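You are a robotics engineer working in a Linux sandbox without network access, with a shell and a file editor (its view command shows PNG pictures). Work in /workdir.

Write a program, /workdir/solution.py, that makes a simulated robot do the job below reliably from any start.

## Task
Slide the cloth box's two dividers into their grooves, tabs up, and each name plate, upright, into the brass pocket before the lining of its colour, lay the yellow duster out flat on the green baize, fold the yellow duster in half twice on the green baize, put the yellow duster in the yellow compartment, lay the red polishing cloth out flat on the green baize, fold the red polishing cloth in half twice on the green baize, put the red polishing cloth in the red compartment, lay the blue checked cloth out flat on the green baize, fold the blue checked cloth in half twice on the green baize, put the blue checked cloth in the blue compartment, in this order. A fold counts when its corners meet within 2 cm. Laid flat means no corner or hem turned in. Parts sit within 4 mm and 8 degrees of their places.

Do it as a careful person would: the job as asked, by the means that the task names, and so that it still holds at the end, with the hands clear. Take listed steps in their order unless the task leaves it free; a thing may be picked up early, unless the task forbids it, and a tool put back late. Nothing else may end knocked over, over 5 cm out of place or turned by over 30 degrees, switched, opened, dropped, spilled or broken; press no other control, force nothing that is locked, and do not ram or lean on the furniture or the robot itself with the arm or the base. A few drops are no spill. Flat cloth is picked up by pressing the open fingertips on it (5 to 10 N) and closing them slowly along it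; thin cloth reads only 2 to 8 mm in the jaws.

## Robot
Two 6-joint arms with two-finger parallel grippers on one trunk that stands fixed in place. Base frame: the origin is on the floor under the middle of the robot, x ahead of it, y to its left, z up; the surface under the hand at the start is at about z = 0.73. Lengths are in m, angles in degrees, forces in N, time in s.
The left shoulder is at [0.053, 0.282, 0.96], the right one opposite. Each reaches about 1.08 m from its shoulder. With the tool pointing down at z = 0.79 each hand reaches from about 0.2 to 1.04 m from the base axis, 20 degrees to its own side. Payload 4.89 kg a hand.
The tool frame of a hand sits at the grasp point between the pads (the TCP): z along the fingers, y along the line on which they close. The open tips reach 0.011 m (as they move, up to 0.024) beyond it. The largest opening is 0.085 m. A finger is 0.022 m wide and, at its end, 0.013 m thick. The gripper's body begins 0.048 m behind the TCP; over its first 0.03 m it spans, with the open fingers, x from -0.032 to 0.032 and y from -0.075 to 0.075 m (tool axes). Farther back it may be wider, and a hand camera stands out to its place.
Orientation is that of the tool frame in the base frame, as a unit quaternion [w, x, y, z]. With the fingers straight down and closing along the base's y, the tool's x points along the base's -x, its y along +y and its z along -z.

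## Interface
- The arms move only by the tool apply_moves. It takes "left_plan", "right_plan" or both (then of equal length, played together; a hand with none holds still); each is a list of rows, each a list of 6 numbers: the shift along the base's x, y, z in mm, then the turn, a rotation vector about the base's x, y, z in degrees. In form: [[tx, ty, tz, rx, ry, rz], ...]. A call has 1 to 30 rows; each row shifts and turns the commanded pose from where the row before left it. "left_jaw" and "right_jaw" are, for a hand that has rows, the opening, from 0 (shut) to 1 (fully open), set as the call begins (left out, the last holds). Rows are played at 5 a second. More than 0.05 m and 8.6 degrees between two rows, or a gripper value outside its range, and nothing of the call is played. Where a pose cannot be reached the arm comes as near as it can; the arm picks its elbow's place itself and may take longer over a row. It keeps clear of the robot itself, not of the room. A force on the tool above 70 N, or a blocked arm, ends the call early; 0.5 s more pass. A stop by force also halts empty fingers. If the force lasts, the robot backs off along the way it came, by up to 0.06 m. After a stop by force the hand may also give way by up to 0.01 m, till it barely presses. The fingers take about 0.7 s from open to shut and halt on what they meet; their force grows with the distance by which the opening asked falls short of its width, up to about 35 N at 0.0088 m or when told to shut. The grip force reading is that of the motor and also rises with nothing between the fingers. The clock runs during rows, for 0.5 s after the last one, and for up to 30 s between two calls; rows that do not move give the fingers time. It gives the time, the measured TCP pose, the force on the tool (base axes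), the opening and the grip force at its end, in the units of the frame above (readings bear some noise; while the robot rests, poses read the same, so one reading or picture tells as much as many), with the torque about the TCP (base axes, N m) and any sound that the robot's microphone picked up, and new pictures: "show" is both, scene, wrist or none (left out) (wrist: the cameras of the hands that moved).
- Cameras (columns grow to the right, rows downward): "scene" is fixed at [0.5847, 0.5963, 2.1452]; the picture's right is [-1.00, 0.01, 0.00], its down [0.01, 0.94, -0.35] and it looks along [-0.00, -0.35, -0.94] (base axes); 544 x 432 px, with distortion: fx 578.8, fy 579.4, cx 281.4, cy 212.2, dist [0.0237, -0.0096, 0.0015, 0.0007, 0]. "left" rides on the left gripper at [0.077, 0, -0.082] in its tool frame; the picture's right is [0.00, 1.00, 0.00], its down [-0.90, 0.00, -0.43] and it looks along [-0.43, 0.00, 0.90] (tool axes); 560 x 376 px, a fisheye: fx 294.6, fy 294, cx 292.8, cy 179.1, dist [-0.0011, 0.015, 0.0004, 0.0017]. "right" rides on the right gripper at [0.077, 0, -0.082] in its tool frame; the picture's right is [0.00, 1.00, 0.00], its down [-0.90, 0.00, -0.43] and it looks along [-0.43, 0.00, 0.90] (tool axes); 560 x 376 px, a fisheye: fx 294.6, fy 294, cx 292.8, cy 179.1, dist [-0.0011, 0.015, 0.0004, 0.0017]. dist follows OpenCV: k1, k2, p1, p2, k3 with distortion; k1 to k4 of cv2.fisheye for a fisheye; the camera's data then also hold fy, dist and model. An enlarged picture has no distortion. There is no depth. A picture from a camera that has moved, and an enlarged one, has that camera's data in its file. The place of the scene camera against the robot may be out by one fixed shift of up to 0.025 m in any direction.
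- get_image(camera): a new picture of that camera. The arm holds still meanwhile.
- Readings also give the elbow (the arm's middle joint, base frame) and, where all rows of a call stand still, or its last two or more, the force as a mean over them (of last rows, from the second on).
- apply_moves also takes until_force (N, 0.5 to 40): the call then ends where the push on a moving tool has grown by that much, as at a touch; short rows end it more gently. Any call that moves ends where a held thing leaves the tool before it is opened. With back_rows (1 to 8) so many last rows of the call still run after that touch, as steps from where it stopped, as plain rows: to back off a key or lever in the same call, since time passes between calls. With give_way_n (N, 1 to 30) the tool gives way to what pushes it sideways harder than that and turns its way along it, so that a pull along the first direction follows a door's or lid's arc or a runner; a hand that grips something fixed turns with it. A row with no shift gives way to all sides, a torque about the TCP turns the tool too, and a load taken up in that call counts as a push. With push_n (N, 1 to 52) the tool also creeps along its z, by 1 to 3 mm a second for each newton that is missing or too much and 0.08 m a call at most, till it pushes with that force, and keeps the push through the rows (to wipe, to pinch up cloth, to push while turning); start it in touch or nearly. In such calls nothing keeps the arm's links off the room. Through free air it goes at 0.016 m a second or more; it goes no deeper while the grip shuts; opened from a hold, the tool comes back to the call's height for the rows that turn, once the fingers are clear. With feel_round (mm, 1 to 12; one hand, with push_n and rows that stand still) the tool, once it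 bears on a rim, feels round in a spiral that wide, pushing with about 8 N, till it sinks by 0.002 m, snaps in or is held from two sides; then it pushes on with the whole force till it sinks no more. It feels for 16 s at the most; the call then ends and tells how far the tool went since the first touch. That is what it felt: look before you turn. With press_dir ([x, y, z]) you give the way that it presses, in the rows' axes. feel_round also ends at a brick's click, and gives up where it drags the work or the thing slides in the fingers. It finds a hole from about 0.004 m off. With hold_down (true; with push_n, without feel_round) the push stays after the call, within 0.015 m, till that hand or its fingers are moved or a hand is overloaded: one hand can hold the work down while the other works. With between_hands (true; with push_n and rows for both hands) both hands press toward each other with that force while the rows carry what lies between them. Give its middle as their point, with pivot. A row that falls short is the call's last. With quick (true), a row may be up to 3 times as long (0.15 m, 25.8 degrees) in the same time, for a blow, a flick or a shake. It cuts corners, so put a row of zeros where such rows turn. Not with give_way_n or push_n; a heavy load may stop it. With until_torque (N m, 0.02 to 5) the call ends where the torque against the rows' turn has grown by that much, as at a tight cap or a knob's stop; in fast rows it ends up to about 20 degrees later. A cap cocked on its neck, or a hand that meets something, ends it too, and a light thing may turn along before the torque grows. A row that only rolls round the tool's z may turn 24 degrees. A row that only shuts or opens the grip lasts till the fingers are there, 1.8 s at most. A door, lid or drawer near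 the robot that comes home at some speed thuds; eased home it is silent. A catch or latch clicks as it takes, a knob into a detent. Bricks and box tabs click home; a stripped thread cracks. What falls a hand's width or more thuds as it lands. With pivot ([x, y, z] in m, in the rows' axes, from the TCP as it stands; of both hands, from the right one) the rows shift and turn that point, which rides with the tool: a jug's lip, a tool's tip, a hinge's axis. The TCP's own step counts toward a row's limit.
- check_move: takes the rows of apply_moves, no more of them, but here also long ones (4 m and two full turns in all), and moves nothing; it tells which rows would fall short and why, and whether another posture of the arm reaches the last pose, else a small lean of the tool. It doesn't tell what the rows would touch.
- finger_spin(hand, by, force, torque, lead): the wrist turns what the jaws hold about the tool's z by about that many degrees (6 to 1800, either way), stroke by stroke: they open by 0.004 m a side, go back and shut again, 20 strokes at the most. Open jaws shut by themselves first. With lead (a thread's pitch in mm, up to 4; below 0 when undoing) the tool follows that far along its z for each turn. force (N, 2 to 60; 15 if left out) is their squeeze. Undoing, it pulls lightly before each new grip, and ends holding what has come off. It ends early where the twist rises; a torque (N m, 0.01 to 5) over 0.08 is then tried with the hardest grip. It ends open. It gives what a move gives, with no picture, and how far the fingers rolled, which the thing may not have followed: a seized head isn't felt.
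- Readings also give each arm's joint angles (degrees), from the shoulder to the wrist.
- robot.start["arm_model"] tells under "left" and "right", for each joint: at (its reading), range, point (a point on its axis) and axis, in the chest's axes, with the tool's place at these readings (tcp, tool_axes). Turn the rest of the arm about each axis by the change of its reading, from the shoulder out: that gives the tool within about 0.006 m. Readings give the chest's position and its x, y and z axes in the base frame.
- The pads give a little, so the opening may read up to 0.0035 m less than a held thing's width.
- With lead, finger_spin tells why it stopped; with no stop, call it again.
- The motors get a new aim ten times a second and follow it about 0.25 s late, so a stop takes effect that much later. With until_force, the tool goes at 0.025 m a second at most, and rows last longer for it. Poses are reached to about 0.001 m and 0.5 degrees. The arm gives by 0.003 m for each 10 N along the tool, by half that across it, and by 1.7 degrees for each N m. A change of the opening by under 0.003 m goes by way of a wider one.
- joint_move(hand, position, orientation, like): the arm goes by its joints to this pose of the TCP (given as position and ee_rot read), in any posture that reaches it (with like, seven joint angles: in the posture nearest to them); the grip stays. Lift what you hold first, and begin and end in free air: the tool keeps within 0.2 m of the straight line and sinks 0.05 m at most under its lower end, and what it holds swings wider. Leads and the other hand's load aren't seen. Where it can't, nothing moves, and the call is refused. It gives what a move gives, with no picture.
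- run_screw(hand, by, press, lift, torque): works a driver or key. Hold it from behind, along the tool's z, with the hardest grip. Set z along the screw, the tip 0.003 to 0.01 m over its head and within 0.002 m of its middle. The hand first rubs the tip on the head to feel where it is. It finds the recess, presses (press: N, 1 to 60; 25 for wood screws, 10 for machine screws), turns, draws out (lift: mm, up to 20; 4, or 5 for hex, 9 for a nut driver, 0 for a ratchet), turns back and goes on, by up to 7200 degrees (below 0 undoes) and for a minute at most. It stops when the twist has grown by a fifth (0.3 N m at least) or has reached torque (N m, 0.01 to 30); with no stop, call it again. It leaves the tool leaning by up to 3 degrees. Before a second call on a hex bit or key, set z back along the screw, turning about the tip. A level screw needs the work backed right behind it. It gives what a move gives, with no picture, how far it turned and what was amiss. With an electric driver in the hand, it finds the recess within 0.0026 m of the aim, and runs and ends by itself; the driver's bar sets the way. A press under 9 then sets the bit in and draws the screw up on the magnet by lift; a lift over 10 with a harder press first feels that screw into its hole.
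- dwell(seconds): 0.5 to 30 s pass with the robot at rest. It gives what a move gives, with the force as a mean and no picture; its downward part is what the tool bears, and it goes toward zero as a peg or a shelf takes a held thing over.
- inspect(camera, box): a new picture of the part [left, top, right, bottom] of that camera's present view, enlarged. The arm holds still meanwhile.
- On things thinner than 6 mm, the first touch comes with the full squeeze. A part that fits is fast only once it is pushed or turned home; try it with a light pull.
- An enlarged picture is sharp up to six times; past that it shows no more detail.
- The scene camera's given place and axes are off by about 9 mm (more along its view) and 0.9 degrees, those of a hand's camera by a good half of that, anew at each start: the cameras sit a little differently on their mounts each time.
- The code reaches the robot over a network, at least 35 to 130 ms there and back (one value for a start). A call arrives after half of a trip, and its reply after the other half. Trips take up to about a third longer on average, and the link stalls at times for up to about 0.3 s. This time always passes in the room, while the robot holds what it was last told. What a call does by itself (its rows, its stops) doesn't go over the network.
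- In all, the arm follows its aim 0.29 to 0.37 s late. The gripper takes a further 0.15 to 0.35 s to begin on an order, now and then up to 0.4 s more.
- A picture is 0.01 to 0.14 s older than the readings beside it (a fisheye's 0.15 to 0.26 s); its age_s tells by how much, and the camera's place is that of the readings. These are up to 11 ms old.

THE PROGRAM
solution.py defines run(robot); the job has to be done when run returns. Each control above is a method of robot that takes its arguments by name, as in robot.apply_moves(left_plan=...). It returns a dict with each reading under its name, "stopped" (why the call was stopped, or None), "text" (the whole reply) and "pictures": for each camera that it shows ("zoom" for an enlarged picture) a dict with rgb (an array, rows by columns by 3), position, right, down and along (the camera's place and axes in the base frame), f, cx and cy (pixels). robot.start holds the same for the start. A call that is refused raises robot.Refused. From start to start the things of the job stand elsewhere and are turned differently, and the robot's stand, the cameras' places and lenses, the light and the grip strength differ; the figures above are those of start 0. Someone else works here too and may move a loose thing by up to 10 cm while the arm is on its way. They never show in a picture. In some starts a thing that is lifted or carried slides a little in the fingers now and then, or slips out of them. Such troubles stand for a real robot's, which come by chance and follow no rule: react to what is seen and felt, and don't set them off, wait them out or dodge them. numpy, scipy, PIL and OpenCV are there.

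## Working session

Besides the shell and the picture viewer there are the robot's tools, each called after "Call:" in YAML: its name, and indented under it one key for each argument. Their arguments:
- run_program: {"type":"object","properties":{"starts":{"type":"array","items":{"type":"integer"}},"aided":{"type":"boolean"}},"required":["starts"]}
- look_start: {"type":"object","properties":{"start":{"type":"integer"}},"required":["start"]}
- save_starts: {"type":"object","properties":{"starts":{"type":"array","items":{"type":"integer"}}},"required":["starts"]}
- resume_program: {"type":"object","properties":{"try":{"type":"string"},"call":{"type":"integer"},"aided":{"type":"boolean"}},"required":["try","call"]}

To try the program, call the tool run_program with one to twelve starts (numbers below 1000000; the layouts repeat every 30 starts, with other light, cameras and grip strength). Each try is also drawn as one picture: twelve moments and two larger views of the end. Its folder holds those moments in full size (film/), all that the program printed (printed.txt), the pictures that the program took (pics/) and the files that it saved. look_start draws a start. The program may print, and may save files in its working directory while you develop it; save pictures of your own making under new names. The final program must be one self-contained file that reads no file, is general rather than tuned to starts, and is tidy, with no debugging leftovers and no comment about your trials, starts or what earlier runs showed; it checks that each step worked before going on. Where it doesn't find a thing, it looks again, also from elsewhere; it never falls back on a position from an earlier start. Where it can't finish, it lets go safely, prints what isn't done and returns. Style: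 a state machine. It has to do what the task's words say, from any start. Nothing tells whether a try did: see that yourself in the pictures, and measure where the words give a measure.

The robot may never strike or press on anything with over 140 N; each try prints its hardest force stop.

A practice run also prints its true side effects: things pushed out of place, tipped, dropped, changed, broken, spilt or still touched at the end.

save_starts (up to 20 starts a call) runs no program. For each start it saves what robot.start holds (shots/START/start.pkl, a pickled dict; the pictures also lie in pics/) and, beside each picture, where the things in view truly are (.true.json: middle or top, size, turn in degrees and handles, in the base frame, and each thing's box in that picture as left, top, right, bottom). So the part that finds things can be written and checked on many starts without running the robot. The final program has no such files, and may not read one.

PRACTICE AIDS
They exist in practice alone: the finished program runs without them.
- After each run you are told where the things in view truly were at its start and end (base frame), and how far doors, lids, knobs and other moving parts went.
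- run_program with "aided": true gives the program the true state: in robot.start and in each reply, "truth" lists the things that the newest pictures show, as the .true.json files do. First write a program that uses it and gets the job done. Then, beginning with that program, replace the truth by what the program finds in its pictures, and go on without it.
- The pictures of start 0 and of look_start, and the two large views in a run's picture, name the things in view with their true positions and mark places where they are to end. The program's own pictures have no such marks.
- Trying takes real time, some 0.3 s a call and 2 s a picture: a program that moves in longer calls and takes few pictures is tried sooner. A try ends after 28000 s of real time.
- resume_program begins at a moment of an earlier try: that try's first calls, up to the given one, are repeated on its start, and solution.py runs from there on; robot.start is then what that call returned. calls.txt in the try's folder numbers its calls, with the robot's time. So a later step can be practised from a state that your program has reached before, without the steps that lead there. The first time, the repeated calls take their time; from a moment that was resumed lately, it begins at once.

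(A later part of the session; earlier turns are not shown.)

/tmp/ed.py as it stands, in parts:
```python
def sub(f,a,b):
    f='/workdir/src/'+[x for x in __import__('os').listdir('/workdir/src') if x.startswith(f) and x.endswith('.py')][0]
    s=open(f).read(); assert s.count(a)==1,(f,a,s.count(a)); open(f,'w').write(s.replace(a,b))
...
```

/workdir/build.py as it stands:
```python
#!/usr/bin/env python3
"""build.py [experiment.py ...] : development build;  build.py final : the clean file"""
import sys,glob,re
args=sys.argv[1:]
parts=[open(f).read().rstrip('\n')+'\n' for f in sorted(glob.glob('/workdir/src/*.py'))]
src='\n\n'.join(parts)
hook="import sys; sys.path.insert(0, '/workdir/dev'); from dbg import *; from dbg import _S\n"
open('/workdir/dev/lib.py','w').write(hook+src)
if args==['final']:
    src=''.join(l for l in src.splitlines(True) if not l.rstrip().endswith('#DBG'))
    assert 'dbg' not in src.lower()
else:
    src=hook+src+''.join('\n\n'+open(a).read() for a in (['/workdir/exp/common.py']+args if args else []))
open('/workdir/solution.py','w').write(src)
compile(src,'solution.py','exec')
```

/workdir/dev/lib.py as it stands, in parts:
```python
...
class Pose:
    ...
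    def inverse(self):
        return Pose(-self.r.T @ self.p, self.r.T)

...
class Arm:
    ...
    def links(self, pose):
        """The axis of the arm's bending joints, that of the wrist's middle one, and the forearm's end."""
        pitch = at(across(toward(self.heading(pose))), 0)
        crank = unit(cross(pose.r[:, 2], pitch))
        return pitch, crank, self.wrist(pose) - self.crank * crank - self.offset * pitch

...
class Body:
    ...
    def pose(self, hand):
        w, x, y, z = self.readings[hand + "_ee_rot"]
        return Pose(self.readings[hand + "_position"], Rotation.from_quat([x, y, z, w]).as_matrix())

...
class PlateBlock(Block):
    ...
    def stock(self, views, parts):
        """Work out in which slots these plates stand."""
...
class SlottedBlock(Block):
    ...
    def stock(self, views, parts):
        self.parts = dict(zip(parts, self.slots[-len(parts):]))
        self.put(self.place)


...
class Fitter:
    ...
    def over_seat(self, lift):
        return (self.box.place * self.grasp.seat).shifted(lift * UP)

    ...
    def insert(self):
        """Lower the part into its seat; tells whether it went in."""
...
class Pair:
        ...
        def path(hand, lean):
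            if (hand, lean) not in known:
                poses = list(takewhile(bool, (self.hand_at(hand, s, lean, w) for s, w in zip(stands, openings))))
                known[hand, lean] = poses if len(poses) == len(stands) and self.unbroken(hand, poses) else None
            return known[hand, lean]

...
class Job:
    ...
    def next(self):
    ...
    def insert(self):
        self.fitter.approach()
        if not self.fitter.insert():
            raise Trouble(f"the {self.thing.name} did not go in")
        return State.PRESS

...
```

```bash
cd /workdir; grep -n "def balls" -A22 src/*.py | cut -c1-190; grep -n "def stock" -A14 src/*.py | cut -c1-190; grep -n "def insert" -A26 src/d_things.py | cut -c1-190; cat dev/t_cloth.py
```

```text
src/b_robot.py:88:    def balls(self, pose):
src/b_robot.py-89-        """Balls (x, y, z, radius) that fill the hand and the forearm."""
src/b_robot.py-90-        pitch, crank, end = self.links(pose)
src/b_robot.py-91-        length = np.linalg.norm(end - self.base)
src/b_robot.py-92-        along = (end - self.base) / length
src/b_robot.py-93-        run = (length ** 2 + self.upper ** 2 - self.fore ** 2) / (2 * length)
src/b_robot.py-94-        elbow = self.base + run * along + np.sqrt(max(self.upper ** 2 - run ** 2, 0)) * cross(along, pitch)
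src/b_robot.py-95-        joints = [self.wrist(pose), end + self.offset * pitch, end, elbow]
src/b_robot.py-96-        chain = CHAIN @ joints
src/b_robot.py-97-        return np.vstack([np.column_stack([pose(HAND_BALLS[:, :3]), HAND_BALLS[:, 3]]),
src/b_robot.py-98-                          np.column_stack([chain, np.full(len(chain), 0.055)])])
src/b_robot.py-99-
src/b_robot.py-100-    def yaw(self, pose):
src/b_robot.py-101-        """The tool's yaw, counted so that equal steps of it do not cross the wrist's stop."""
src/b_robot.py-102-        ahead = self.heading(pose)
src/b_robot.py-103-        return ahead + wrap(swing_and_twist(pose.r)[1] - ahead)
src/b_robot.py-104-
src/b_robot.py-105-    def between(self, a, b, steps):
src/b_robot.py-106-        """Poses from a to b, both included, in equal steps."""
src/b_robot.py-107-        ends = [np.r_[pose.p, swing_and_twist(pose.r)[0], self.yaw(pose)] for pose in (a, b)]
src/b_robot.py-108-        return [Pose(n[:3], turn(n[3:6]) @ pointing(n[6])) for n in np.linspace(*ends, steps + 1)]
src/b_robot.py-109-
src/b_robot.py-110-
src/d_things.py:164:    def stock(self, views, parts):
src/d_things.py-165-        """Work out in which slots these plates stand."""
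src/d_things.py-166-        shares = {part: [part.shown(views, self.place * slot) for slot in self.slots] for part in parts}
src/d_things.py-167-        dbg("stock", {p.name: np.round(v, 2) for p, v in shares.items()})  #DBG
src/d_things.py-168-        for part in parts:
src/d_things.py-169-            self.give(part)
src/d_things.py-170-        self.parts = {part: self.slots[np.argmax(found)] for part, found in shares.items() if max(found) > 0.5}
src/d_things.py-171-        self.put(self.place)
src/d_things.py-172-
src/d_things.py-173-
src/d_things.py-174-class SlottedBlock(Block):
src/d_things.py-175-    def __init__(self, body, table):
src/d_things.py-176-        super().__init__(body, table, "slotted block", (0.1, 0.04), [Pose([0, y, 0.005]) for y in (-0.022, 0.022)])
src/d_things.py-177-
src/d_things.py:178:    def stock(self, views, parts):
src/d_things.py-179-        self.parts = dict(zip(parts, self.slots[-len(parts):]))
src/d_things.py-180-        self.put(self.place)
src/d_things.py-181-
src/d_things.py-182-
src/d_things.py-183-class Part:
src/d_things.py-184-    """A flat part; its origin is the middle of its foot, x runs along it and y through it."""
src/d_things.py-185-
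src/d_things.py-186-    def __init__(self, name, colour, length, thickness, heights, entry, drop, play, spans, word=None):
src/d_things.py-187-        """heights are those of its ends and of its middle.
src/d_things.py-188-
src/d_things.py-189-        entry is the depth of its seat, drop how much of that it may slide down by itself, and
src/d_things.py-190-        play how much longer the seat is. spans are the places where fingers can take it by two
src/d_things.py-191-        opposite edges, as (x, z, the axis across, width), and word is what is written on it.
src/d_things.py-192-        """
437:    def insert(self):
438-        """Lower the part into its seat; tells whether it went in."""
439-        body, hand, part = self.body, self.hand, self.part
440-        lowest = next((lift for lift in np.arange(-0.003, part.drop, 0.001)
441-                       if self.has_room(self.over_seat(lift) * self.tool, self.grasp.width)), part.drop)
442-        hooked = self.hook_in()
443-        if hooked:
444-            self.lower_to(self.over_seat(lowest), 8)
445-        dbg("inserted", part.name, hooked, lowest, self.lift(), (body.pose(hand) * self.tool.inverse()).p - self.over_seat(0).p)  #DBG
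446-        return hooked and self.is_held() and self.lift() < 0.012
447-
448-    def press_home(self):
449-        """Let go of the part, and press on its top; gives how much too high that is."""
450-        body, hand = self.body, self.hand
451-        point, r = self.over_seat(0)([0, 0, self.part.height]), (self.over_seat(0) * self.tool).r
452-        if abs(self.tool.r[1, 2]) > 0.2:
453-            r = body.stance(hand, point + 0.06 * UP, swing_and_twist(r)[1]).r
454-        top = tips_at(point + at(r[:, 0], 0) * np.clip(r[2, 0] * 0.03, -0.006, 0.006), r, 0)
455-        if self.is_held():
456-            body.stay([hand], 1, jaw=self.grasp.width + NARROWING[1][1])
457-            body.shift({hand: 0.05 * UP}, step=0.025)
458-        else:
459-            self.table.bring(hand, top.shifted(0.06 * UP), 0.0)
460-        body.travel({hand: [top.shifted(0.03 * UP)]}, jaws={hand: 0}, rest=2)
461-        body.shift({hand: -0.038 * UP}, step=0.004, until_force=6)
462-        height = body.pose(hand).p[2] - top.p[2]
463-        dbg("pressed", self.part.name, height, body.force(hand))  #DBG
from fake import *
import types,time,dbg as D
from multiprocessing import Pool
def one(n):
    job,T=make2(n); R=job.body.robot; m=job.table.middle; out=[]; box=job.box
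    box.parts=dict(zip(job.to_do[:5],box.grooves+[box.pockets[c] for c in COLOURS])); box.put(box.place)
    L.dbg=lambda *a: out.append(a[1]+a[2][0]) if a[0]=="carry" else None
    L.dbg_outline=lambda *a:None
    sq=lambda x0,x1,y0,y1:np.array([(x0,y0),(x1,y0),(x1,y1),(x0,y1)])+m+[-0.012*(n%30 in(7,16,28)),0]
    for c in job.cloths:
        def world(*a): R.polys=[(c.colour,sq(*a))]
        try:
            world(-0.136,0.136,-0.136,0.136); o,_=c.look(); assert c.is_open(o) or n in(7,16,28); tips,_=o.squared()
            if c.colour=='red':
                for k in range(4):
                    o2=types.SimpleNamespace(squared=lambda:(tips,0.015*np.eye(4)[k]),area=0.07); c.nearly_flat=4; c.is_open=lambda o:True; c.tried=['corner'] if k%2 else []
                    try: out.append(f'e{k}{int(c.smooth(o2))}')
                    except Trouble as e: out.append(f'!ear{k}')
            if c.colour=='blue':
                c.nearly_flat=5; c.tried=[]; c.pair.stretch=lambda:0.24; c.spread(o); out.append(str(c.tried)); o,_=c.look()
            f=Folder(c,o)
            if c.colour=='red': f.fold_once()
            world(0,0.136,-0.136,0.136); g=f.first_gap()
            if c.colour=='red':
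                try: f.match_first()
                except Trouble as e: out.append('!drag')
            f.fold_twice(); world(0,0.136,*((0,0.136) if f.end==0 else (-0.136,0))); g2=f.second_gap(); f.match_second(); R.polys=[]; f.stow(); pc=box.compartment(c.colour).p; R.polys=[(c.colour,rectangle(0.068,0.068,0,pc)[:,:2])]; g3=f.stowed_gap(); R.grab=True; h=c.catch(c.find()); out.append('fetch %s'%np.round((job.body.pose(h).p-pc)[:2]*1000)); c.trail(h); out.append('g3=%.0f'%(g3*1000))
            assert max(g,g2)<0.01,(g,g2)
        except (Trouble,AssertionError) as e: out.append(f'!!{c.colour} {e}')
    return f'{n} {np.round(m,2)} t{R.t:.0f} '+' | '.join(out)
with Pool(2) as p:
    for l in p.map(one,[int(a) for a in sys.argv[1:]] or range(30)): print(l)
```

```bash
cd /workdir; python3 - <<'E'
import sys; sys.path.insert(0,'dev')
from ed import *
sub('b_',"pitch, crank, end = self.links(pose)\n        length = np.linalg.norm(end - self.base)\n        along = (end - self.base) / length\n        run","pitch, _, end = self.links(pose)\n        length = np.linalg.norm(end - self.base)\n        along = (end - self.base) / length\n        run")
sub('d_',"        body, hand, part = self.body, self.hand, self.part\n        lowest = next(","        part = self.part\n        lowest = next(")
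sub('d_',"(body.pose(hand) * self.tool.inverse()).p - self.over_seat(0).p)  #DBG","(self.body.pose(self.hand) * self.tool.inverse()).p - self.over_seat(0).p)  #DBG")
sub('d_',"    def stock(self, views, parts):\n        self.parts = dict(zip(","    def stock(self, views, parts):\n        \"\"\"Note in which slots these dividers stand: they are alike, and are taken in the order of the slots.\"\"\"\n        self.parts = dict(zip(")
E
python3 build.py final; sed -i 's/s.w\[h\]=max(k\[h+._jaw.\]\*0.085,0.003)/s.w[h]=max(k[h+"_jaw"]*0.085,0.0045)/' dev/fake.py; cp dev/lib.py /tmp/lib_dev.py; cp solution.py dev/lib.py; cd dev; timeout 250 python3 t_cloth.py 3 26 19 7 2>&1 | tail -12; cp /tmp/lib_dev.py lib.py; grep -n "thinnest" -B3 -A6 ../src/f_pair.py | cut -c1-170 | head -60
```

```text
3 [0.47 0.34] t428 fetch [-23.  -8.] | g3=2 | e01 | e11 | e21 | e31 | fetch [-25.  11.] | g3=2 | ['flaw'] | fetch [  9. -15.] | g3=3
26 [ 0.57 -0.26] t431 fetch [-23.  14.] | g3=2 | e01 | e11 | e21 | e31 | fetch [ 8. 14.] | g3=2 | ['flaw'] | fetch [13. 13.] | g3=3
19 [ 0.67 -0.06] t426 fetch [-24.  13.] | g3=2 | e01 | e11 | e21 | e31 | fetch [-8. 17.] | g3=2 | ['flaw'] | fetch [ 9. 15.] | g3=3
7 [0.67 0.04] t401 fetch [  5. -18.] | g3=2 | e01 | e10 | e20 | e31 | fetch [ 20. -20.] | g3=2 | ['flaw'] | fetch [  5. -18.] | g3=2
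195-# ---------------------------------------------------------------- one hand on a cloth
196-
197-# How an edge is taken: how far in, with what opening, on how many layers, and between what widths the grip is good.
198:Bite = namedtuple("Bite", "depth opening layers thinnest thickest")
199-STRIP_BITE = Bite(0.032, 0.044, 2, 0.0006, 0.0072)
200-PACKET_BITE = Bite(0.046, 0.058, 3, 0.003, 0.009)
201-
202-
203-class Single:
204-    """One hand working on the table, its fingers closing along a given way."""
--
247-            body.press([hand])
248-            body.sweep({hand: -self.way}, bite.opening, 0, bite.layers)
249-            dbg("grip", "scoop", body.opening(hand))  #DBG
250:            if bite.thinnest < body.opening(hand) < bite.thickest:
251-                return
252-            body.sweep({hand: -self.way}, 0, bite.opening, bite.layers)
253-            body.shift({hand: 0.025 * UP})
254-        raise Trouble("the cloth's edge was not caught")
255-
256-    def let_go(self):
```

```bash
cd /workdir; sed -i 's/^MOST_TIME = .*/MOST_TIME = 8650/' src/z_job.py; python3 build.py final; rm -rf /tmp/src_039; cp -r src /tmp/src_039; cp solution.py /tmp/solution_039.py; grep -c "" solution.py; grep -n "^MOST_TIME\|^import time\|dbg\|sys.path" solution.py; pgrep -af python | head; df -h /workdir | tail -1
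```

```text
3016
6:import time
2737:MOST_TIME = 8650
/dev/vda        252G  9.6G   72G  12% /
```

Call:
run_program:
  starts: [120,121,122,123,124,125,126,127,128,129]
  aided: false

```text
start 120: the program ran to its end; ended at 1348 s after 958 calls; force stops 0; side effects: none; picture: runs/039_start120/film.png
truly, at the start (base frame, m): cloth box middle [0.885, -0.061, 0.755], turned -91.0 degrees; divider middle [0.816, -0.378, 0.768], turned -88.0 degrees; divider middle [0.818, -0.422, 0.768], turned -88.0 degrees; red name plate middle [0.58, -0.386, 0.766], turned -109.0 degrees; yellow name plate middle [0.625, -0.402, 0.766], turned -109.0 degrees; blue name plate middle [0.535, -0.37, 0.766], turned -109.0 degrees; yellow duster middle [0.57, 0.346, 0.747]; green baize top [0.618, 0.04, 0.73], turned -90.0 degrees; yellow compartment top [0.892, -0.061, 0.736], turned -91.0 degrees; red polishing cloth middle [0.835, 0.399, 0.746]; red compartment top [0.897, 0.115, 0.736], turned -91.0 degrees; blue checked cloth middle [0.592, -0.246, 0.744]; blue compartment top [0.888, -0.237, 0.736], turned -91.0 degrees; plate block middle [0.58, -0.386, 0.74], turned -109.0 degrees
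truly, at the end (base frame, m): cloth box middle [0.886, -0.062, 0.755], turned -91.0 degrees; divider middle [0.895, 0.026, 0.769], turned -91.0 degrees; divider middle [0.891, -0.15, 0.769], turned -91.0 degrees; red name plate middle [0.794, 0.116, 0.769], turned -91.0 degrees; yellow name plate middle [0.792, -0.061, 0.769], turned -91.0 degrees; blue name plate middle [0.787, -0.235, 0.769], turned -91.0 degrees; yellow duster middle [0.891, -0.059, 0.744]; green baize top [0.618, 0.04, 0.73], turned -90.0 degrees; yellow compartment top [0.893, -0.062, 0.736], turned -91.0 degrees; red polishing cloth middle [0.908, 0.11, 0.743]; red compartment top [0.896, 0.114, 0.736], turned -91.0 degrees; blue checked cloth middle [0.885, -0.232, 0.741]; blue compartment top [0.89, -0.238, 0.736], turned -91.0 degrees; plate block middle [0.58, -0.385, 0.74], turned -109.0 degrees; slotted block middle [0.817, -0.4, 0.74], turned -88.0 degrees
truly, parts that move: door lever turns from 0 (shut) to 40 (open) degrees: -0 at the start, -0 to -0 on the way, -0 at the end
83 s: the first divider is home
109 s: INSERT: the second divider did not go in
140 s: the second divider is home
177 s: the yellow name plate is home
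214 s: the red name plate is home
251 s: the blue name plate is home
473 s: the yellow duster lies in its compartment, its corners within 11 mm
730 s: CHECK_STOWED: the red polishing cloth does not lie folded in its compartment
1135 s: the red polishing cloth lies in its compartment, its corners within 13 mm
1346 s: the blue checked cloth lies in its compartment, its corners within 2 mm

start 121: the program ran to its end; ended at 3222 s after 2252 calls; force stops 1, the hardest at 70 N; side effects: none; picture: runs/039_start121/film.png
truly, at the start (base frame, m): cloth box middle [0.887, -0.193, 0.755], turned -89.0 degrees; divider middle [0.829, -0.519, 0.768], turned -82.0 degrees; divider middle [0.836, -0.562, 0.768], turned -82.0 degrees; red name plate middle [0.58, -0.53, 0.766], turned -99.0 degrees; yellow name plate middle [0.628, -0.537, 0.766], turned -99.0 degrees; blue name plate middle [0.533, -0.523, 0.766], turned -99.0 degrees; yellow duster middle [0.6, 0.273, 0.746]; green baize top [0.618, -0.11, 0.73], turned -90.0 degrees; yellow compartment top [0.893, -0.193, 0.736], turned -89.0 degrees; red polishing cloth middle [0.848, 0.24, 0.747]; red compartment top [0.89, -0.017, 0.736], turned -89.0 degrees; blue checked cloth middle [0.639, -0.41, 0.754]; blue compartment top [0.896, -0.369, 0.736], turned -89.0 degrees; plate block middle [0.58, -0.53, 0.74], turned -99.0 degrees; slotted block middle [0.833, -0.54, 0.74], turned -82.0 degrees
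truly, at the end (base frame, m): cloth box middle [0.898, -0.193, 0.755], turned -90.0 degrees; divider middle [0.905, -0.281, 0.769], turned -90.0 degrees; divider middle [0.904, -0.105, 0.769], turned -90.0 degrees; red name plate middle [0.803, -0.018, 0.769], turned -90.0 degrees; yellow name plate middle [0.803, -0.193, 0.769], turned -90.0 degrees; blue name plate middle [0.802, -0.37, 0.769], turned -90.0 degrees; yellow duster middle [0.893, -0.197, 0.748]; green baize top [0.618, -0.11, 0.73], turned -90.0 degrees; yellow compartment top [0.904, -0.193, 0.736], turned -90.0 degrees; red polishing cloth middle [0.706, -0.12, 0.734]; red compartment top [0.904, -0.017, 0.736], turned -90.0 degrees; blue checked cloth middle [0.639, -0.41, 0.754]; blue compartment top [0.905, -0.369, 0.736], turned -90.0 degrees; plate block middle [0.58, -0.53, 0.74], turned -99.0 degrees; slotted block middle [0.833, -0.54, 0.74], turned -82.0 degrees
truly, parts that move: door lever turns from 0 (shut) to 40 (open) degrees: -0 at the start, -0 to -0 on the way, -0 at the end
83 s: the first divider is home
122 s: the second divider is home
160 s: the yellow name plate is home
189 s: INSERT: the red name plate did not go in
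223 s: the red name plate is home
261 s: the blue name plate is home
542 s: CHECK_STOWED: the corners of the yellow duster have come 26 mm apart
1335 s: CHECK_STOWED: the corners of the yellow duster have come 22 mm apart
Not done: the corners of the yellow duster lie 82 mm apart in its compartment
Not done: red polishing cloth, blue checked cloth

start 122: the program ran to its end; ended at 2126 s after 1532 calls; force stops 0; side effects: none; picture: runs/039_start122/film.png
truly, at the start (base frame, m): cloth box middle [0.83, -0.139, 0.755], turned -88.0 degrees; divider middle [0.764, -0.484, 0.768], turned -87.0 degrees; divider middle [0.767, -0.527, 0.768], turned -87.0 degrees; red name plate middle [0.522, -0.473, 0.766], turned -104.0 degrees; yellow name plate middle [0.568, -0.485, 0.766], turned -104.0 degrees; blue name plate middle [0.475, -0.462, 0.766], turned -104.0 degrees; yellow duster middle [0.49, 0.344, 0.746]; green baize top [0.567, -0.06, 0.73], turned -90.0 degrees; yellow compartment top [0.837, -0.139, 0.736], turned -88.0 degrees; red polishing cloth middle [0.8, 0.321, 0.746]; red compartment top [0.83, 0.037, 0.736], turned -88.0 degrees; blue checked cloth middle [0.563, -0.331, 0.746]; blue compartment top [0.845, -0.315, 0.736], turned -88.0 degrees; plate block middle [0.522, -0.473, 0.74], turned -104.0 degrees
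truly, at the end (base frame, m): cloth box middle [0.848, -0.138, 0.755], turned -90.0 degrees; divider middle [0.854, -0.05, 0.769], turned -90.0 degrees; divider middle [0.854, -0.226, 0.769], turned -90.0 degrees; red name plate middle [0.752, 0.037, 0.769], turned -90.0 degrees; yellow name plate middle [0.752, -0.137, 0.769], turned -90.0 degrees; blue name plate middle [0.754, -0.314, 0.769], turned -90.0 degrees; yellow duster middle [0.847, -0.142, 0.742]; green baize top [0.567, -0.06, 0.73], turned -90.0 degrees; yellow compartment top [0.854, -0.138, 0.736], turned -90.0 degrees; red polishing cloth middle [0.853, 0.039, 0.742]; red compartment top [0.854, 0.038, 0.736], turned -90.0 degrees; blue checked cloth middle [0.85, -0.316, 0.742]; blue compartment top [0.854, -0.314, 0.736], turned -90.0 degrees; plate block middle [0.521, -0.473, 0.74], turned -104.0 degrees; slotted block middle [0.766, -0.505, 0.74], turned -87.0 degrees
truly, parts that move: door lever turns from 0 (shut) to 40 (open) degrees: -0 at the start, -0 to -0 on the way, -0 at the end
80 s: the first divider is home
117 s: the second divider is home
154 s: the yellow name plate is home
192 s: the red name plate is home
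229 s: the blue name plate is home
560 s: the yellow duster lies in its compartment, its corners within 6 mm
820 s: the red polishing cloth lies in its compartment, its corners within 4 mm
1599 s: CHECK_STOWED: the blue checked cloth does not lie folded in its compartment
2124 s: the blue checked cloth lies in its compartment, its corners within 8 mm

start 123: the program ran to its end; ended at 3054 s after 2201 calls; force stops 7, the hardest at 70 N; side effects: none; picture: runs/039_start123/film.png
truly, at the start (base frame, m): cloth box middle [0.737, 0.276, 0.755], turned -90.0 degrees; divider middle [0.615, -0.05, 0.768], turned -96.0 degrees; divider middle [0.611, -0.094, 0.768], turned -96.0 degrees; red name plate middle [0.41, -0.113, 0.766], turned -92.0 degrees; yellow name plate middle [0.458, -0.114, 0.766], turned -92.0 degrees; blue name plate middle [0.362, -0.111, 0.766], turned -92.0 degrees; yellow duster middle [0.438, 0.699, 0.744]; green baize top [0.467, 0.34, 0.73], turned -90.0 degrees; yellow compartment top [0.744, 0.276, 0.736], turned -90.0 degrees; red polishing cloth middle [0.695, 0.666, 0.749]; red compartment top [0.745, 0.452, 0.736], turned -90.0 degrees; blue checked cloth middle [0.478, 0.039, 0.749]; blue compartment top [0.744, 0.1, 0.736], turned -90.0 degrees; slotted block middle [0.613, -0.072, 0.74], turned -96.0 degrees; plate block middle [0.41, -0.113, 0.74], turned -92.0 degrees
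truly, at the end (base frame, m): cloth box middle [0.742, 0.274, 0.755], turned -91.0 degrees; divider middle [0.751, 0.362, 0.769], turned -91.0 degrees; divider middle [0.748, 0.186, 0.769], turned -91.0 degrees; red name plate middle [0.652, 0.452, 0.769], turned -91.0 degrees; yellow name plate middle [0.647, 0.276, 0.769], turned -91.0 degrees; blue name plate middle [0.643, 0.1, 0.769], turned -91.0 degrees; yellow duster middle [0.758, 0.274, 0.742]; green baize top [0.467, 0.34, 0.73], turned -90.0 degrees; yellow compartment top [0.749, 0.274, 0.736], turned -91.0 degrees; red polishing cloth middle [0.761, 0.446, 0.742]; red compartment top [0.753, 0.45, 0.736], turned -91.0 degrees; blue checked cloth middle [0.741, 0.095, 0.746]; blue compartment top [0.745, 0.098, 0.736], turned -91.0 degrees
truly, parts that move: door lever turns from 0 (shut) to 40 (open) degrees: -0 at the start, -0 to -0 on the way, -0 at the end
85 s: the first divider is home
123 s: the second divider is home
162 s: the yellow name plate is home
195 s: INSERT: the red name plate did not go in
229 s: the red name plate is home
267 s: the blue name plate is home
828 s: the yellow duster lies in its compartment, its corners within 5 mm
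1083 s: the red polishing cloth lies in its compartment, its corners within 3 mm
1146 s: SPREAD: the cloth was not caught by both hands
2039 s: SPREAD: the cloth did not come taut between the hands
2056 s: SPREAD: the blue checked cloth is not on the baize
2237 s: SPREAD: the left hand did not get where it was sent
2517 s: CHECK_STOWED: the blue checked cloth does not lie folded in its compartment
2556 s: FETCH: the left hand did not get where it was sent
2597 s: SPREAD: the cloth was not caught by both hands
3050 s: the blue checked cloth lies in its compartment, its corners within 14 mm

start 124: the program ran to its end; ended at 2689 s after 2006 calls; force stops 0; side effects: none; picture: runs/039_start124/film.png
truly, at the start (base frame, m): cloth box middle [0.788, 0.025, 0.755], turned -91.0 degrees; divider middle [0.672, -0.308, 0.768], turned -101.0 degrees; divider middle [0.664, -0.352, 0.768], turned -101.0 degrees; red name plate middle [0.452, -0.309, 0.766], turned -79.0 degrees; yellow name plate middle [0.499, -0.301, 0.766], turned -79.0 degrees; blue name plate middle [0.405, -0.318, 0.766], turned -79.0 degrees; yellow duster middle [0.457, 0.5, 0.747]; green baize top [0.517, 0.09, 0.73], turned -90.0 degrees; yellow compartment top [0.794, 0.025, 0.736], turned -91.0 degrees; red polishing cloth middle [0.739, 0.412, 0.746]; red compartment top [0.797, 0.201, 0.736], turned -91.0 degrees; blue checked cloth middle [0.511, -0.19, 0.748]; blue compartment top [0.792, -0.151, 0.736], turned -91.0 degrees; plate block middle [0.452, -0.309, 0.74], turned -79.0 degrees; slotted block middle [0.668, -0.33, 0.74], turned -101.0 degrees
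truly, at the end (base frame, m): cloth box middle [0.79, 0.026, 0.755], turned -91.0 degrees; divider middle [0.795, -0.062, 0.769], turned -91.0 degrees; divider middle [0.799, 0.114, 0.769], turned -92.0 degrees; red name plate middle [0.7, 0.204, 0.769], turned -91.0 degrees; yellow name plate middle [0.696, 0.028, 0.769], turned -91.0 degrees; blue name plate middle [0.69, -0.148, 0.769], turned -91.0 degrees; yellow duster middle [0.802, 0.032, 0.745]; green baize top [0.517, 0.09, 0.73], turned -90.0 degrees; yellow compartment top [0.797, 0.026, 0.736], turned -91.0 degrees; red polishing cloth middle [0.801, 0.207, 0.743]; red compartment top [0.801, 0.202, 0.736], turned -91.0 degrees; blue checked cloth middle [0.784, -0.148, 0.742]; blue compartment top [0.792, -0.15, 0.736], turned -91.0 degrees; plate block middle [0.45, -0.31, 0.74], turned -80.0 degrees; slotted block middle [0.668, -0.332, 0.74], turned -100.0 degrees
truly, parts that move: door lever turns from 0 (shut) to 40 (open) degrees: -0 at the start, -0 to -0 on the way, -0 at the end
78 s: the first divider is home
121 s: the second divider is home
159 s: the yellow name plate is home
198 s: the red name plate is home
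236 s: the blue name plate is home
681 s: CHECK_STOWED: the yellow duster does not lie folded in its compartment
972 s: SPREAD: the cloth was not caught by both hands
1784 s: the yellow duster lies in its compartment, its corners within 11 mm
2069 s: the red polishing cloth lies in its compartment, its corners within 2 mm
2686 s: the blue checked cloth lies in its compartment, its corners within 11 mm

start 125: the program ran to its end; ended at 2487 s after 1761 calls; force stops 2, the hardest at 70 N; side effects: none; picture: runs/039_start125/film.png
truly, at the start (base frame, m): cloth box middle [0.784, -0.007, 0.755], turned -91.0 degrees; divider middle [0.705, -0.34, 0.768], turned -92.0 degrees; divider middle [0.703, -0.384, 0.768], turned -92.0 degrees; red name plate middle [0.499, -0.309, 0.766], turned -89.0 degrees; yellow name plate middle [0.547, -0.308, 0.766], turned -89.0 degrees; blue name plate middle [0.451, -0.31, 0.766], turned -89.0 degrees; yellow duster middle [0.497, 0.48, 0.745]; green baize top [0.517, 0.09, 0.73], turned -90.0 degrees; yellow compartment top [0.791, -0.007, 0.736], turned -91.0 degrees; red polishing cloth middle [0.77, 0.473, 0.746]; red compartment top [0.795, 0.169, 0.736], turned -91.0 degrees; blue checked cloth middle [0.514, -0.196, 0.75]; blue compartment top [0.786, -0.183, 0.736], turned -91.0 degrees; plate block middle [0.499, -0.309, 0.74], turned -89.0 degrees; slotted block middle [0.704, -0.362, 0.74], turned -92.0 degrees
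truly, at the end (base frame, m): cloth box middle [0.792, -0.008, 0.755], turned -91.0 degrees; divider middle [0.797, -0.097, 0.769], turned -91.0 degrees; divider middle [0.801, 0.079, 0.769], turned -91.0 degrees; red name plate middle [0.702, 0.169, 0.769], turned -91.0 degrees; yellow name plate middle [0.698, -0.006, 0.769], turned -91.0 degrees; blue name plate middle [0.693, -0.183, 0.769], turned -91.0 degrees; yellow duster middle [0.803, -0.006, 0.742]; green baize top [0.517, 0.09, 0.73], turned -90.0 degrees; yellow compartment top [0.799, -0.008, 0.736], turned -91.0 degrees; red polishing cloth middle [0.811, 0.16, 0.745]; red compartment top [0.803, 0.168, 0.736], turned -91.0 degrees; blue checked cloth middle [0.8, -0.183, 0.744]; blue compartment top [0.796, -0.184, 0.736], turned -91.0 degrees; plate block middle [0.499, -0.309, 0.74], turned -89.0 degrees; slotted block middle [0.704, -0.364, 0.74], turned -92.0 degrees
truly, parts that move: door lever turns from 0 (shut) to 40 (open) degrees: -0 at the start, -0 to -0 on the way, -0 at the end
80 s: the first divider is home
118 s: the second divider is home
156 s: the yellow name plate is home
195 s: the red name plate is home
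233 s: the blue name plate is home
490 s: the yellow duster lies in its compartment, its corners within 2 mm
991 s: the red polishing cloth lies in its compartment, its corners within 5 mm
2150 s: SPREAD: the cloth was not caught by both hands
2166 s: SPREAD: the cloth was not caught by both hands
2185 s: SPREAD: the left hand did not get where it was sent
2485 s: the blue checked cloth lies in its compartment, its corners within 16 mm

start 126: the program ran to its end; ended at 1871 s after 1282 calls; force stops 0; side effects: none; picture: runs/039_start126/film.png
truly, at the start (base frame, m): cloth box middle [0.785, -0.163, 0.755], turned -91.0 degrees; divider middle [0.698, -0.486, 0.768], turned -84.0 degrees; divider middle [0.703, -0.529, 0.768], turned -84.0 degrees; red name plate middle [0.508, -0.443, 0.766], turned -92.0 degrees; yellow name plate middle [0.556, -0.445, 0.766], turned -92.0 degrees; blue name plate middle [0.462, -0.441, 0.766], turned -92.0 degrees; yellow duster middle [0.527, 0.243, 0.747]; green baize top [0.518, -0.06, 0.73], turned -90.0 degrees; yellow compartment top [0.792, -0.163, 0.736], turned -91.0 degrees; red polishing cloth middle [0.765, 0.269, 0.747]; red compartment top [0.794, 0.013, 0.736], turned -91.0 degrees; blue checked cloth middle [0.52, -0.345, 0.753]; blue compartment top [0.791, -0.339, 0.736], turned -91.0 degrees; plate block middle [0.508, -0.443, 0.74], turned -92.0 degrees; slotted block middle [0.7, -0.507, 0.74], turned -84.0 degrees
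truly, at the end (base frame, m): cloth box middle [0.794, -0.162, 0.755], turned -90.0 degrees; divider middle [0.8, -0.075, 0.769], turned -90.0 degrees; divider middle [0.801, -0.25, 0.769], turned -90.0 degrees; red name plate middle [0.697, 0.013, 0.769], turned -90.0 degrees; yellow name plate middle [0.699, -0.163, 0.769], turned -90.0 degrees; blue name plate middle [0.699, -0.339, 0.769], turned -90.0 degrees; yellow duster middle [0.808, -0.155, 0.743]; green baize top [0.518, -0.06, 0.73], turned -90.0 degrees; yellow compartment top [0.8, -0.162, 0.736], turned -90.0 degrees; red polishing cloth middle [0.792, 0.011, 0.743]; red compartment top [0.8, 0.014, 0.736], turned -90.0 degrees; blue checked cloth middle [0.797, -0.338, 0.741]; blue compartment top [0.801, -0.338, 0.736], turned -90.0 degrees; plate block middle [0.508, -0.443, 0.74], turned -92.0 degrees; slotted block middle [0.701, -0.51, 0.74], turned -84.0 degrees
truly, parts that move: door lever turns from 0 (shut) to 40 (open) degrees: -0 at the start, -0 to -0 on the way, -0 at the end
85 s: the first divider is home
124 s: the second divider is home
163 s: the yellow name plate is home
202 s: the red name plate is home
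240 s: the blue name plate is home
626 s: CHECK_STOWED: the corners of the yellow duster have come 47 mm apart
904 s: the yellow duster lies in its compartment, its corners within 3 mm
1112 s: CHECK_STOWED: the red polishing cloth does not lie folded in its compartment
1383 s: CHECK_STOWED: the corners of the red polishing cloth have come 81 mm apart
1599 s: the red polishing cloth lies in its compartment, its corners within 15 mm
1868 s: the blue checked cloth lies in its compartment, its corners within 9 mm

start 127: the program ran to its end; ended at 2593 s after 1856 calls; force stops 0; side effects: none; picture: runs/039_start127/film.png
truly, at the start (base frame, m): cloth box middle [0.906, -0.059, 0.755], turned 91.0 degrees; divider middle [0.808, -0.385, 0.768], turned -91.0 degrees; divider middle [0.808, -0.429, 0.768], turned -91.0 degrees; red name plate middle [0.608, -0.37, 0.766], turned -94.0 degrees; yellow name plate middle [0.656, -0.374, 0.766], turned -94.0 degrees; blue name plate middle [0.56, -0.367, 0.766], turned -94.0 degrees; yellow duster middle [0.623, 0.388, 0.745]; green baize top [0.667, 0.04, 0.73], turned -90.0 degrees; yellow compartment top [0.899, -0.059, 0.736], turned 91.0 degrees; red polishing cloth middle [0.91, 0.385, 0.747]; red compartment top [0.904, -0.235, 0.736], turned 91.0 degrees; blue checked cloth middle [0.654, -0.219, 0.747]; blue compartment top [0.895, 0.117, 0.736], turned 91.0 degrees; plate block middle [0.608, -0.37, 0.74], turned -94.0 degrees
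truly, at the end (base frame, m): cloth box middle [0.909, -0.059, 0.755], turned 90.0 degrees; divider middle [0.902, 0.029, 0.769], turned -90.0 degrees; divider middle [0.903, -0.147, 0.769], turned -89.0 degrees; red name plate middle [1.006, -0.234, 0.769], turned -90.0 degrees; yellow name plate middle [1.005, -0.058, 0.769], turned -90.0 degrees; blue name plate middle [1.003, 0.118, 0.769], turned -90.0 degrees; yellow duster middle [0.904, -0.055, 0.747]; green baize top [0.667, 0.04, 0.73], turned -90.0 degrees; yellow compartment top [0.903, -0.059, 0.736], turned 90.0 degrees; red polishing cloth middle [0.643, 0.041, 0.737]; red compartment top [0.904, -0.235, 0.736], turned 90.0 degrees; blue checked cloth middle [0.637, 0.033, 0.736]; blue compartment top [0.901, 0.117, 0.736], turned 90.0 degrees; plate block middle [0.608, -0.371, 0.74], turned -94.0 degrees; slotted block middle [0.808, -0.406, 0.74], turned -90.0 degrees
truly, parts that move: door lever turns from 0 (shut) to 40 (open) degrees: -0 at the start, -0 to -0 on the way, -0 at the end
79 s: the first divider is home
116 s: the second divider is home
157 s: INSERT: the yellow name plate did not go in
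198 s: the yellow name plate is home
245 s: the red name plate is home
283 s: INSERT: the blue name plate did not go in
321 s: the blue name plate is home
336 s: FETCH: the heap was not caught
543 s: CHECK_STOWED: the yellow duster does not lie folded in its compartment
727 s: FOLD_ONCE: the left hand did not get where it was sent
1127 s: CHECK_STOWED: the yellow duster does not lie folded in its compartment
1320 s: SPREAD: the left hand did not get where it was sent
1710 s: FOLD_ONCE: the left hand did not get where it was sent
2243 s: SPREAD: the cloth was not caught by both hands
2452 s: the yellow duster lies in its compartment, its corners within 9 mm
Not done: red polishing cloth, blue checked cloth

start 128: the program ran to its end; ended at 3045 s after 2268 calls; force stops 0; side effects: none; picture: runs/039_start128/film.png
truly, at the start (base frame, m): cloth box middle [0.783, 0.0, 0.755], turned -90.0 degrees; divider middle [0.656, -0.317, 0.768], turned -92.0 degrees; divider middle [0.654, -0.361, 0.768], turned -92.0 degrees; red name plate middle [0.458, -0.347, 0.766], turned -102.0 degrees; yellow name plate middle [0.505, -0.357, 0.766], turned -102.0 degrees; blue name plate middle [0.411, -0.337, 0.766], turned -102.0 degrees; yellow duster middle [0.481, 0.492, 0.748]; green baize top [0.517, 0.09, 0.73], turned -90.0 degrees; yellow compartment top [0.79, 0.0, 0.736], turned -90.0 degrees; red polishing cloth middle [0.741, 0.401, 0.746]; red compartment top [0.79, 0.176, 0.736], turned -90.0 degrees; blue checked cloth middle [0.541, -0.172, 0.748]; blue compartment top [0.79, -0.176, 0.736], turned -90.0 degrees; slotted block middle [0.655, -0.339, 0.74], turned -92.0 degrees; plate block middle [0.458, -0.347, 0.74], turned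 -102.0 degrees
truly, at the end (base frame, m): cloth box middle [0.797, 0.002, 0.755], turned -90.0 degrees; divider middle [0.804, -0.086, 0.769], turned -90.0 degrees; divider middle [0.803, 0.09, 0.769], turned -90.0 degrees; red name plate middle [0.703, 0.177, 0.769], turned -90.0 degrees; yellow name plate middle [0.703, 0.001, 0.769], turned -90.0 degrees; blue name plate middle [0.703, -0.174, 0.769], turned -90.0 degrees; yellow duster middle [0.8, 0.01, 0.743]; green baize top [0.517, 0.09, 0.73], turned -90.0 degrees; yellow compartment top [0.804, 0.002, 0.736], turned -90.0 degrees; red polishing cloth middle [0.809, 0.173, 0.743]; red compartment top [0.804, 0.178, 0.736], turned -90.0 degrees; blue checked cloth middle [0.514, 0.096, 0.732]; blue compartment top [0.804, -0.174, 0.736], turned -90.0 degrees; plate block middle [0.458, -0.347, 0.74], turned -102.0 degrees; slotted block middle [0.655, -0.339, 0.74], turned -92.0 degrees
truly, parts that move: door lever turns from 0 (shut) to 40 (open) degrees: -0 at the start, -0 to -0 on the way, -0 at the end
82 s: the first divider is home
118 s: the second divider is home
156 s: the yellow name plate is home
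197 s: the red name plate is home
234 s: the blue name plate is home
484 s: CHECK_STOWED: the corners of the yellow duster have come 61 mm apart
746 s: FOLD_TWICE: the cloth's edge was not caught
879 s: STOW: the cloth's edge was not caught
960 s: CHECK_STOWED: the yellow duster does not lie folded in its compartment
1237 s: CHECK_STOWED: the yellow duster does not lie folded in its compartment
1579 s: the yellow duster lies in its compartment, its corners within 4 mm
1663 s: FOLD_ONCE: the cloth was not caught by both hands
1820 s: CHECK_STOWED: the corners of the red polishing cloth have come 47 mm apart
2831 s: the red polishing cloth lies in its compartment, its corners within 1 mm
2890 s: SPREAD: the cloth was not caught by both hands
2946 s: SPREAD: the cloth was not caught by both hands
Not done: blue checked cloth

start 129: the program ran to its end; ended at 1404 s after 1012 calls; force stops 0; side effects: none; picture: runs/039_start129/film.png
truly, at the start (base frame, m): cloth box middle [0.844, -0.056, 0.755], turned -90.0 degrees; divider middle [0.742, -0.369, 0.768], turned -92.0 degrees; divider middle [0.74, -0.412, 0.768], turned -92.0 degrees; red name plate middle [0.495, -0.38, 0.766], turned -99.0 degrees; yellow name plate middle [0.542, -0.387, 0.766], turned -99.0 degrees; blue name plate middle [0.447, -0.372, 0.766], turned -99.0 degrees; yellow duster middle [0.547, 0.398, 0.745]; green baize top [0.567, 0.04, 0.73], turned -90.0 degrees; yellow compartment top [0.851, -0.056, 0.736], turned -90.0 degrees; red polishing cloth middle [0.809, 0.426, 0.747]; red compartment top [0.85, 0.12, 0.736], turned -90.0 degrees; blue checked cloth middle [0.559, -0.237, 0.747]; blue compartment top [0.851, -0.232, 0.736], turned -90.0 degrees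; slotted block middle [0.741, -0.39, 0.74], turned -92.0 degrees; plate block middle [0.495, -0.38, 0.74], turned -99.0 degrees
truly, at the end (base frame, m): cloth box middle [0.846, -0.058, 0.755], turned -90.0 degrees; divider middle [0.854, -0.146, 0.769], turned -89.0 degrees; divider middle [0.852, 0.03, 0.769], turned -90.0 degrees; red name plate middle [0.75, 0.118, 0.769], turned 90.0 degrees; yellow name plate middle [0.752, -0.058, 0.769], turned -90.0 degrees; blue name plate middle [0.753, -0.235, 0.769], turned -90.0 degrees; yellow duster middle [0.832, -0.066, 0.748]; green baize top [0.567, 0.04, 0.73], turned -90.0 degrees; yellow compartment top [0.853, -0.058, 0.736], turned -90.0 degrees; red polishing cloth middle [0.847, 0.117, 0.744]; red compartment top [0.851, 0.118, 0.736], turned -90.0 degrees; blue checked cloth middle [0.846, -0.231, 0.741]; blue compartment top [0.854, -0.234, 0.736], turned -90.0 degrees; plate block middle [0.495, -0.38, 0.74], turned -99.0 degrees; slotted block middle [0.741, -0.392, 0.74], turned -92.0 degrees
truly, parts that move: door lever turns from 0 (shut) to 40 (open) degrees: -0 at the start, -0 to -0 on the way, -0 at the end
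79 s: the first divider is home
116 s: the second divider is home
158 s: the yellow name plate is home
176 s: INSERT: the right hand did not get where it was sent
254 s: the red name plate is home
291 s: the blue name plate is home
544 s: the yellow duster lies in its compartment, its corners within 3 mm
734 s: the red polishing cloth lies in its compartment, its corners within 6 mm
946 s: CHECK_STOWED: the corners of the blue checked cloth have come 67 mm apart
1401 s: the blue checked cloth lies in its compartment, its corners within 9 mm
```

```bash
cd /workdir; sed -i 's/^MOST_TIME = .*/MOST_TIME = 26000/' src/z_job.py; python3 build.py final; diff /tmp/solution_039.py solution.py; ls runs/039_start120 runs/039_start120/film | head -30; ls runs/039_start120/pics | tail -4; timeout 40 python3 - <<'E'
import glob,re,cv2,numpy as np,json
rows=[]
for n in (120,122,123,124,125,126,129):
    d=f'runs/039_start{n}'
    t=[int(m) for m in re.findall(r'(\d+) s: the [a-z ]+ lies in',open(d+'/printed.txt').read())]
    z=sorted(glob.glob(d+'/pics/*zoom*.png'))
    print(n,t,len(z),z[-1:] )
E
head -3 runs/039_start120/calls.txt | cut -c1-200; grep -n inspect runs/039_start120/calls.txt | tail -3 | cut -c1-200
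```

```text
2737c2737
< MOST_TIME = 8650
---
> MOST_TIME = 26000
runs/039_start120:
calls.txt
film
film.png
pics
printed.txt
solution.py

runs/039_start120/film:
00_0s.png
01_51s.png
02_89s.png
03_142s.png
04_222s.png
05_307s.png
06_473s.png
07_617s.png
08_765s.png
09_944s.png
10_1103s.png
11_1348s.png
997_zoom.json
997_zoom.png
998_zoom.json
998_zoom.png
120 [473, 1135, 1346] 35 ['runs/039_start120/pics/998_zoom.png']
122 [560, 820, 2124] 36 ['runs/039_start122/pics/887_zoom.png']
123 [828, 1083, 3050] 39 ['runs/039_start123/pics/824_zoom.png']
124 [1784, 2069, 2686] 58 ['runs/039_start124/pics/557_zoom.png']
125 [490, 991, 2485] 54 ['runs/039_start125/pics/906_zoom.png']
126 [904, 1599, 1868] 54 ['runs/039_start126/pics/999_zoom.png']
129 [544, 734, 1401] 36 ['runs/039_start129/pics/903_zoom.png']
1 2.6 s apply_moves
2 4.7 s apply_moves
3 4.8 s get_image
935:935 1306.5 s inspect
939:939 1312.2 s inspect
956:956 1346.3 s inspect
```

View /workdir/runs/039_start129/film.png

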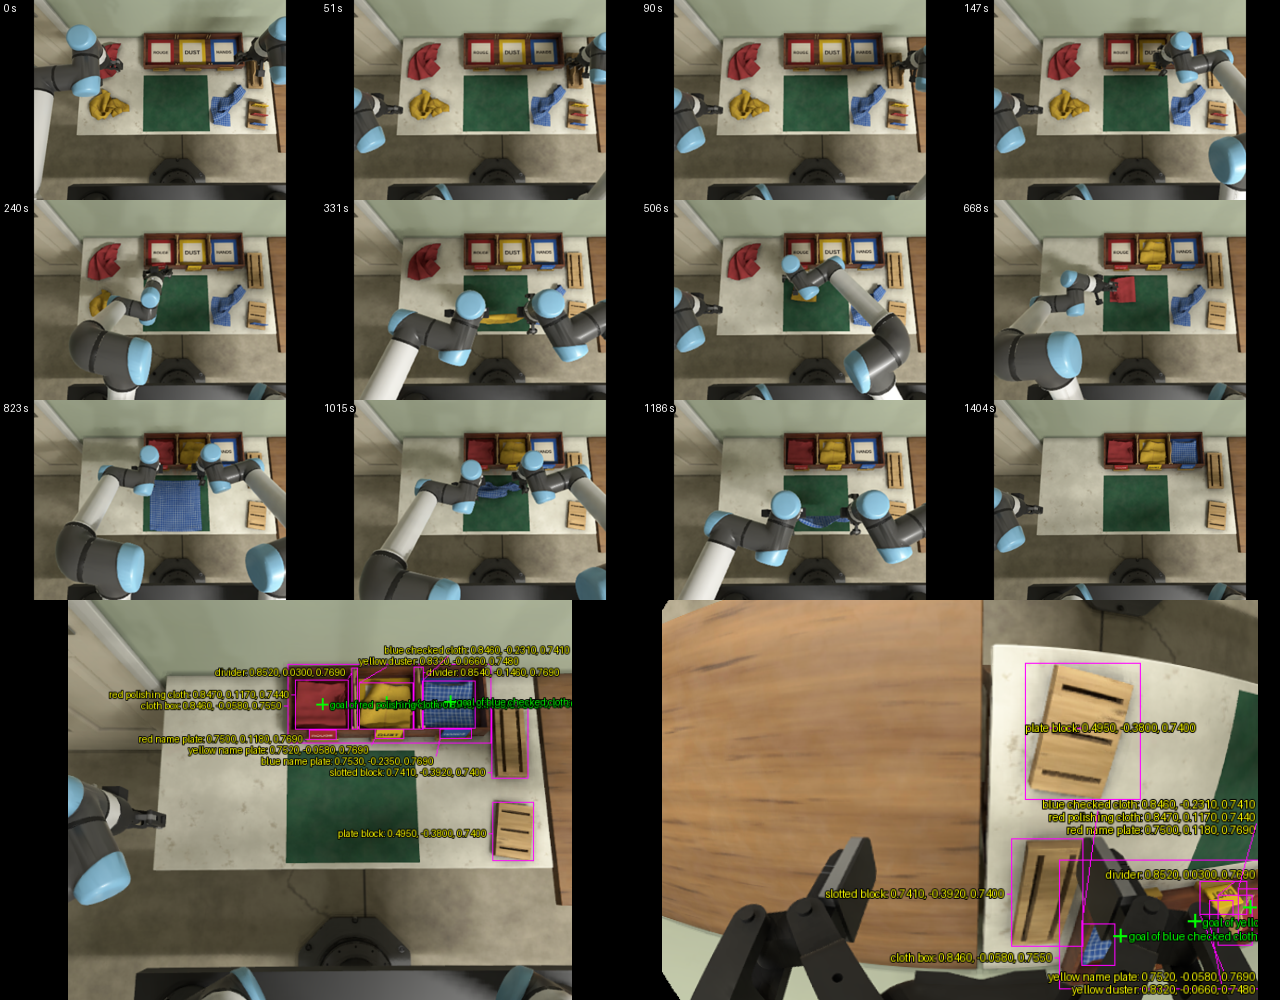

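```bash
cd /workdir; timeout 50 python3 - <<'E'
import glob,re,cv2,numpy as np,os
tiles=[]
for n in (120,122,123,124,125,126,129):
    d=f'runs/039_start{n}'
    P=re.findall(r'(\d+) s: the ([a-z]+)[a-z ]+ lies in its compartment, its corners within (\d+)',open(d+'/printed.txt').read())
    z=sorted(glob.glob(d+'/pics/*zoom*.png'),key=lambda f:int(os.path.basename(f).split('_')[0]))
    ins=[float(l.split()[1]) for l in open(d+'/calls.txt') if 'inspect' in l]
    row=[]
    for t,c,g in P:
        k=int(np.argmin(np.abs(np.array(ins)-int(t)))); k=min(k+len(z)-len(ins),len(z)-1)
        im=cv2.imread(z[k]); im=cv2.resize(im,(420,400),interpolation=cv2.INTER_AREA)
        cv2.putText(im,f'{n} {c} {g}mm',(4,20),0,0.7,(255,255,255),2); row.append(im)
    print(n,len(z),len(ins)); tiles.append(np.hstack(row))
cv2.imwrite('v/end1.png',np.vstack(tiles[:4])); cv2.imwrite('v/end2.png',np.vstack(tiles[4:]))
f=[cv2.imread(sorted(glob.glob(f'runs/039_start{n}/film/*.png'))[-1]) for n in range(120,130)]
print(f[0].shape)
f=[cv2.putText(cv2.resize(i,(544,432)),str(120+k),(4,20),0,0.7,(0,0,255),2) for k,i in enumerate(f)]+[np.zeros((432,544,3),np.uint8)]*2
cv2.imwrite('v/end3.png',np.vstack([np.hstack(f[i:i+3]) for i in range(0,12,3)]))
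E
```

```text
120 35 35
122 36 36
123 39 39
124 58 58
125 54 54
126 54 54
129 36 36
(400, 640, 3)
```

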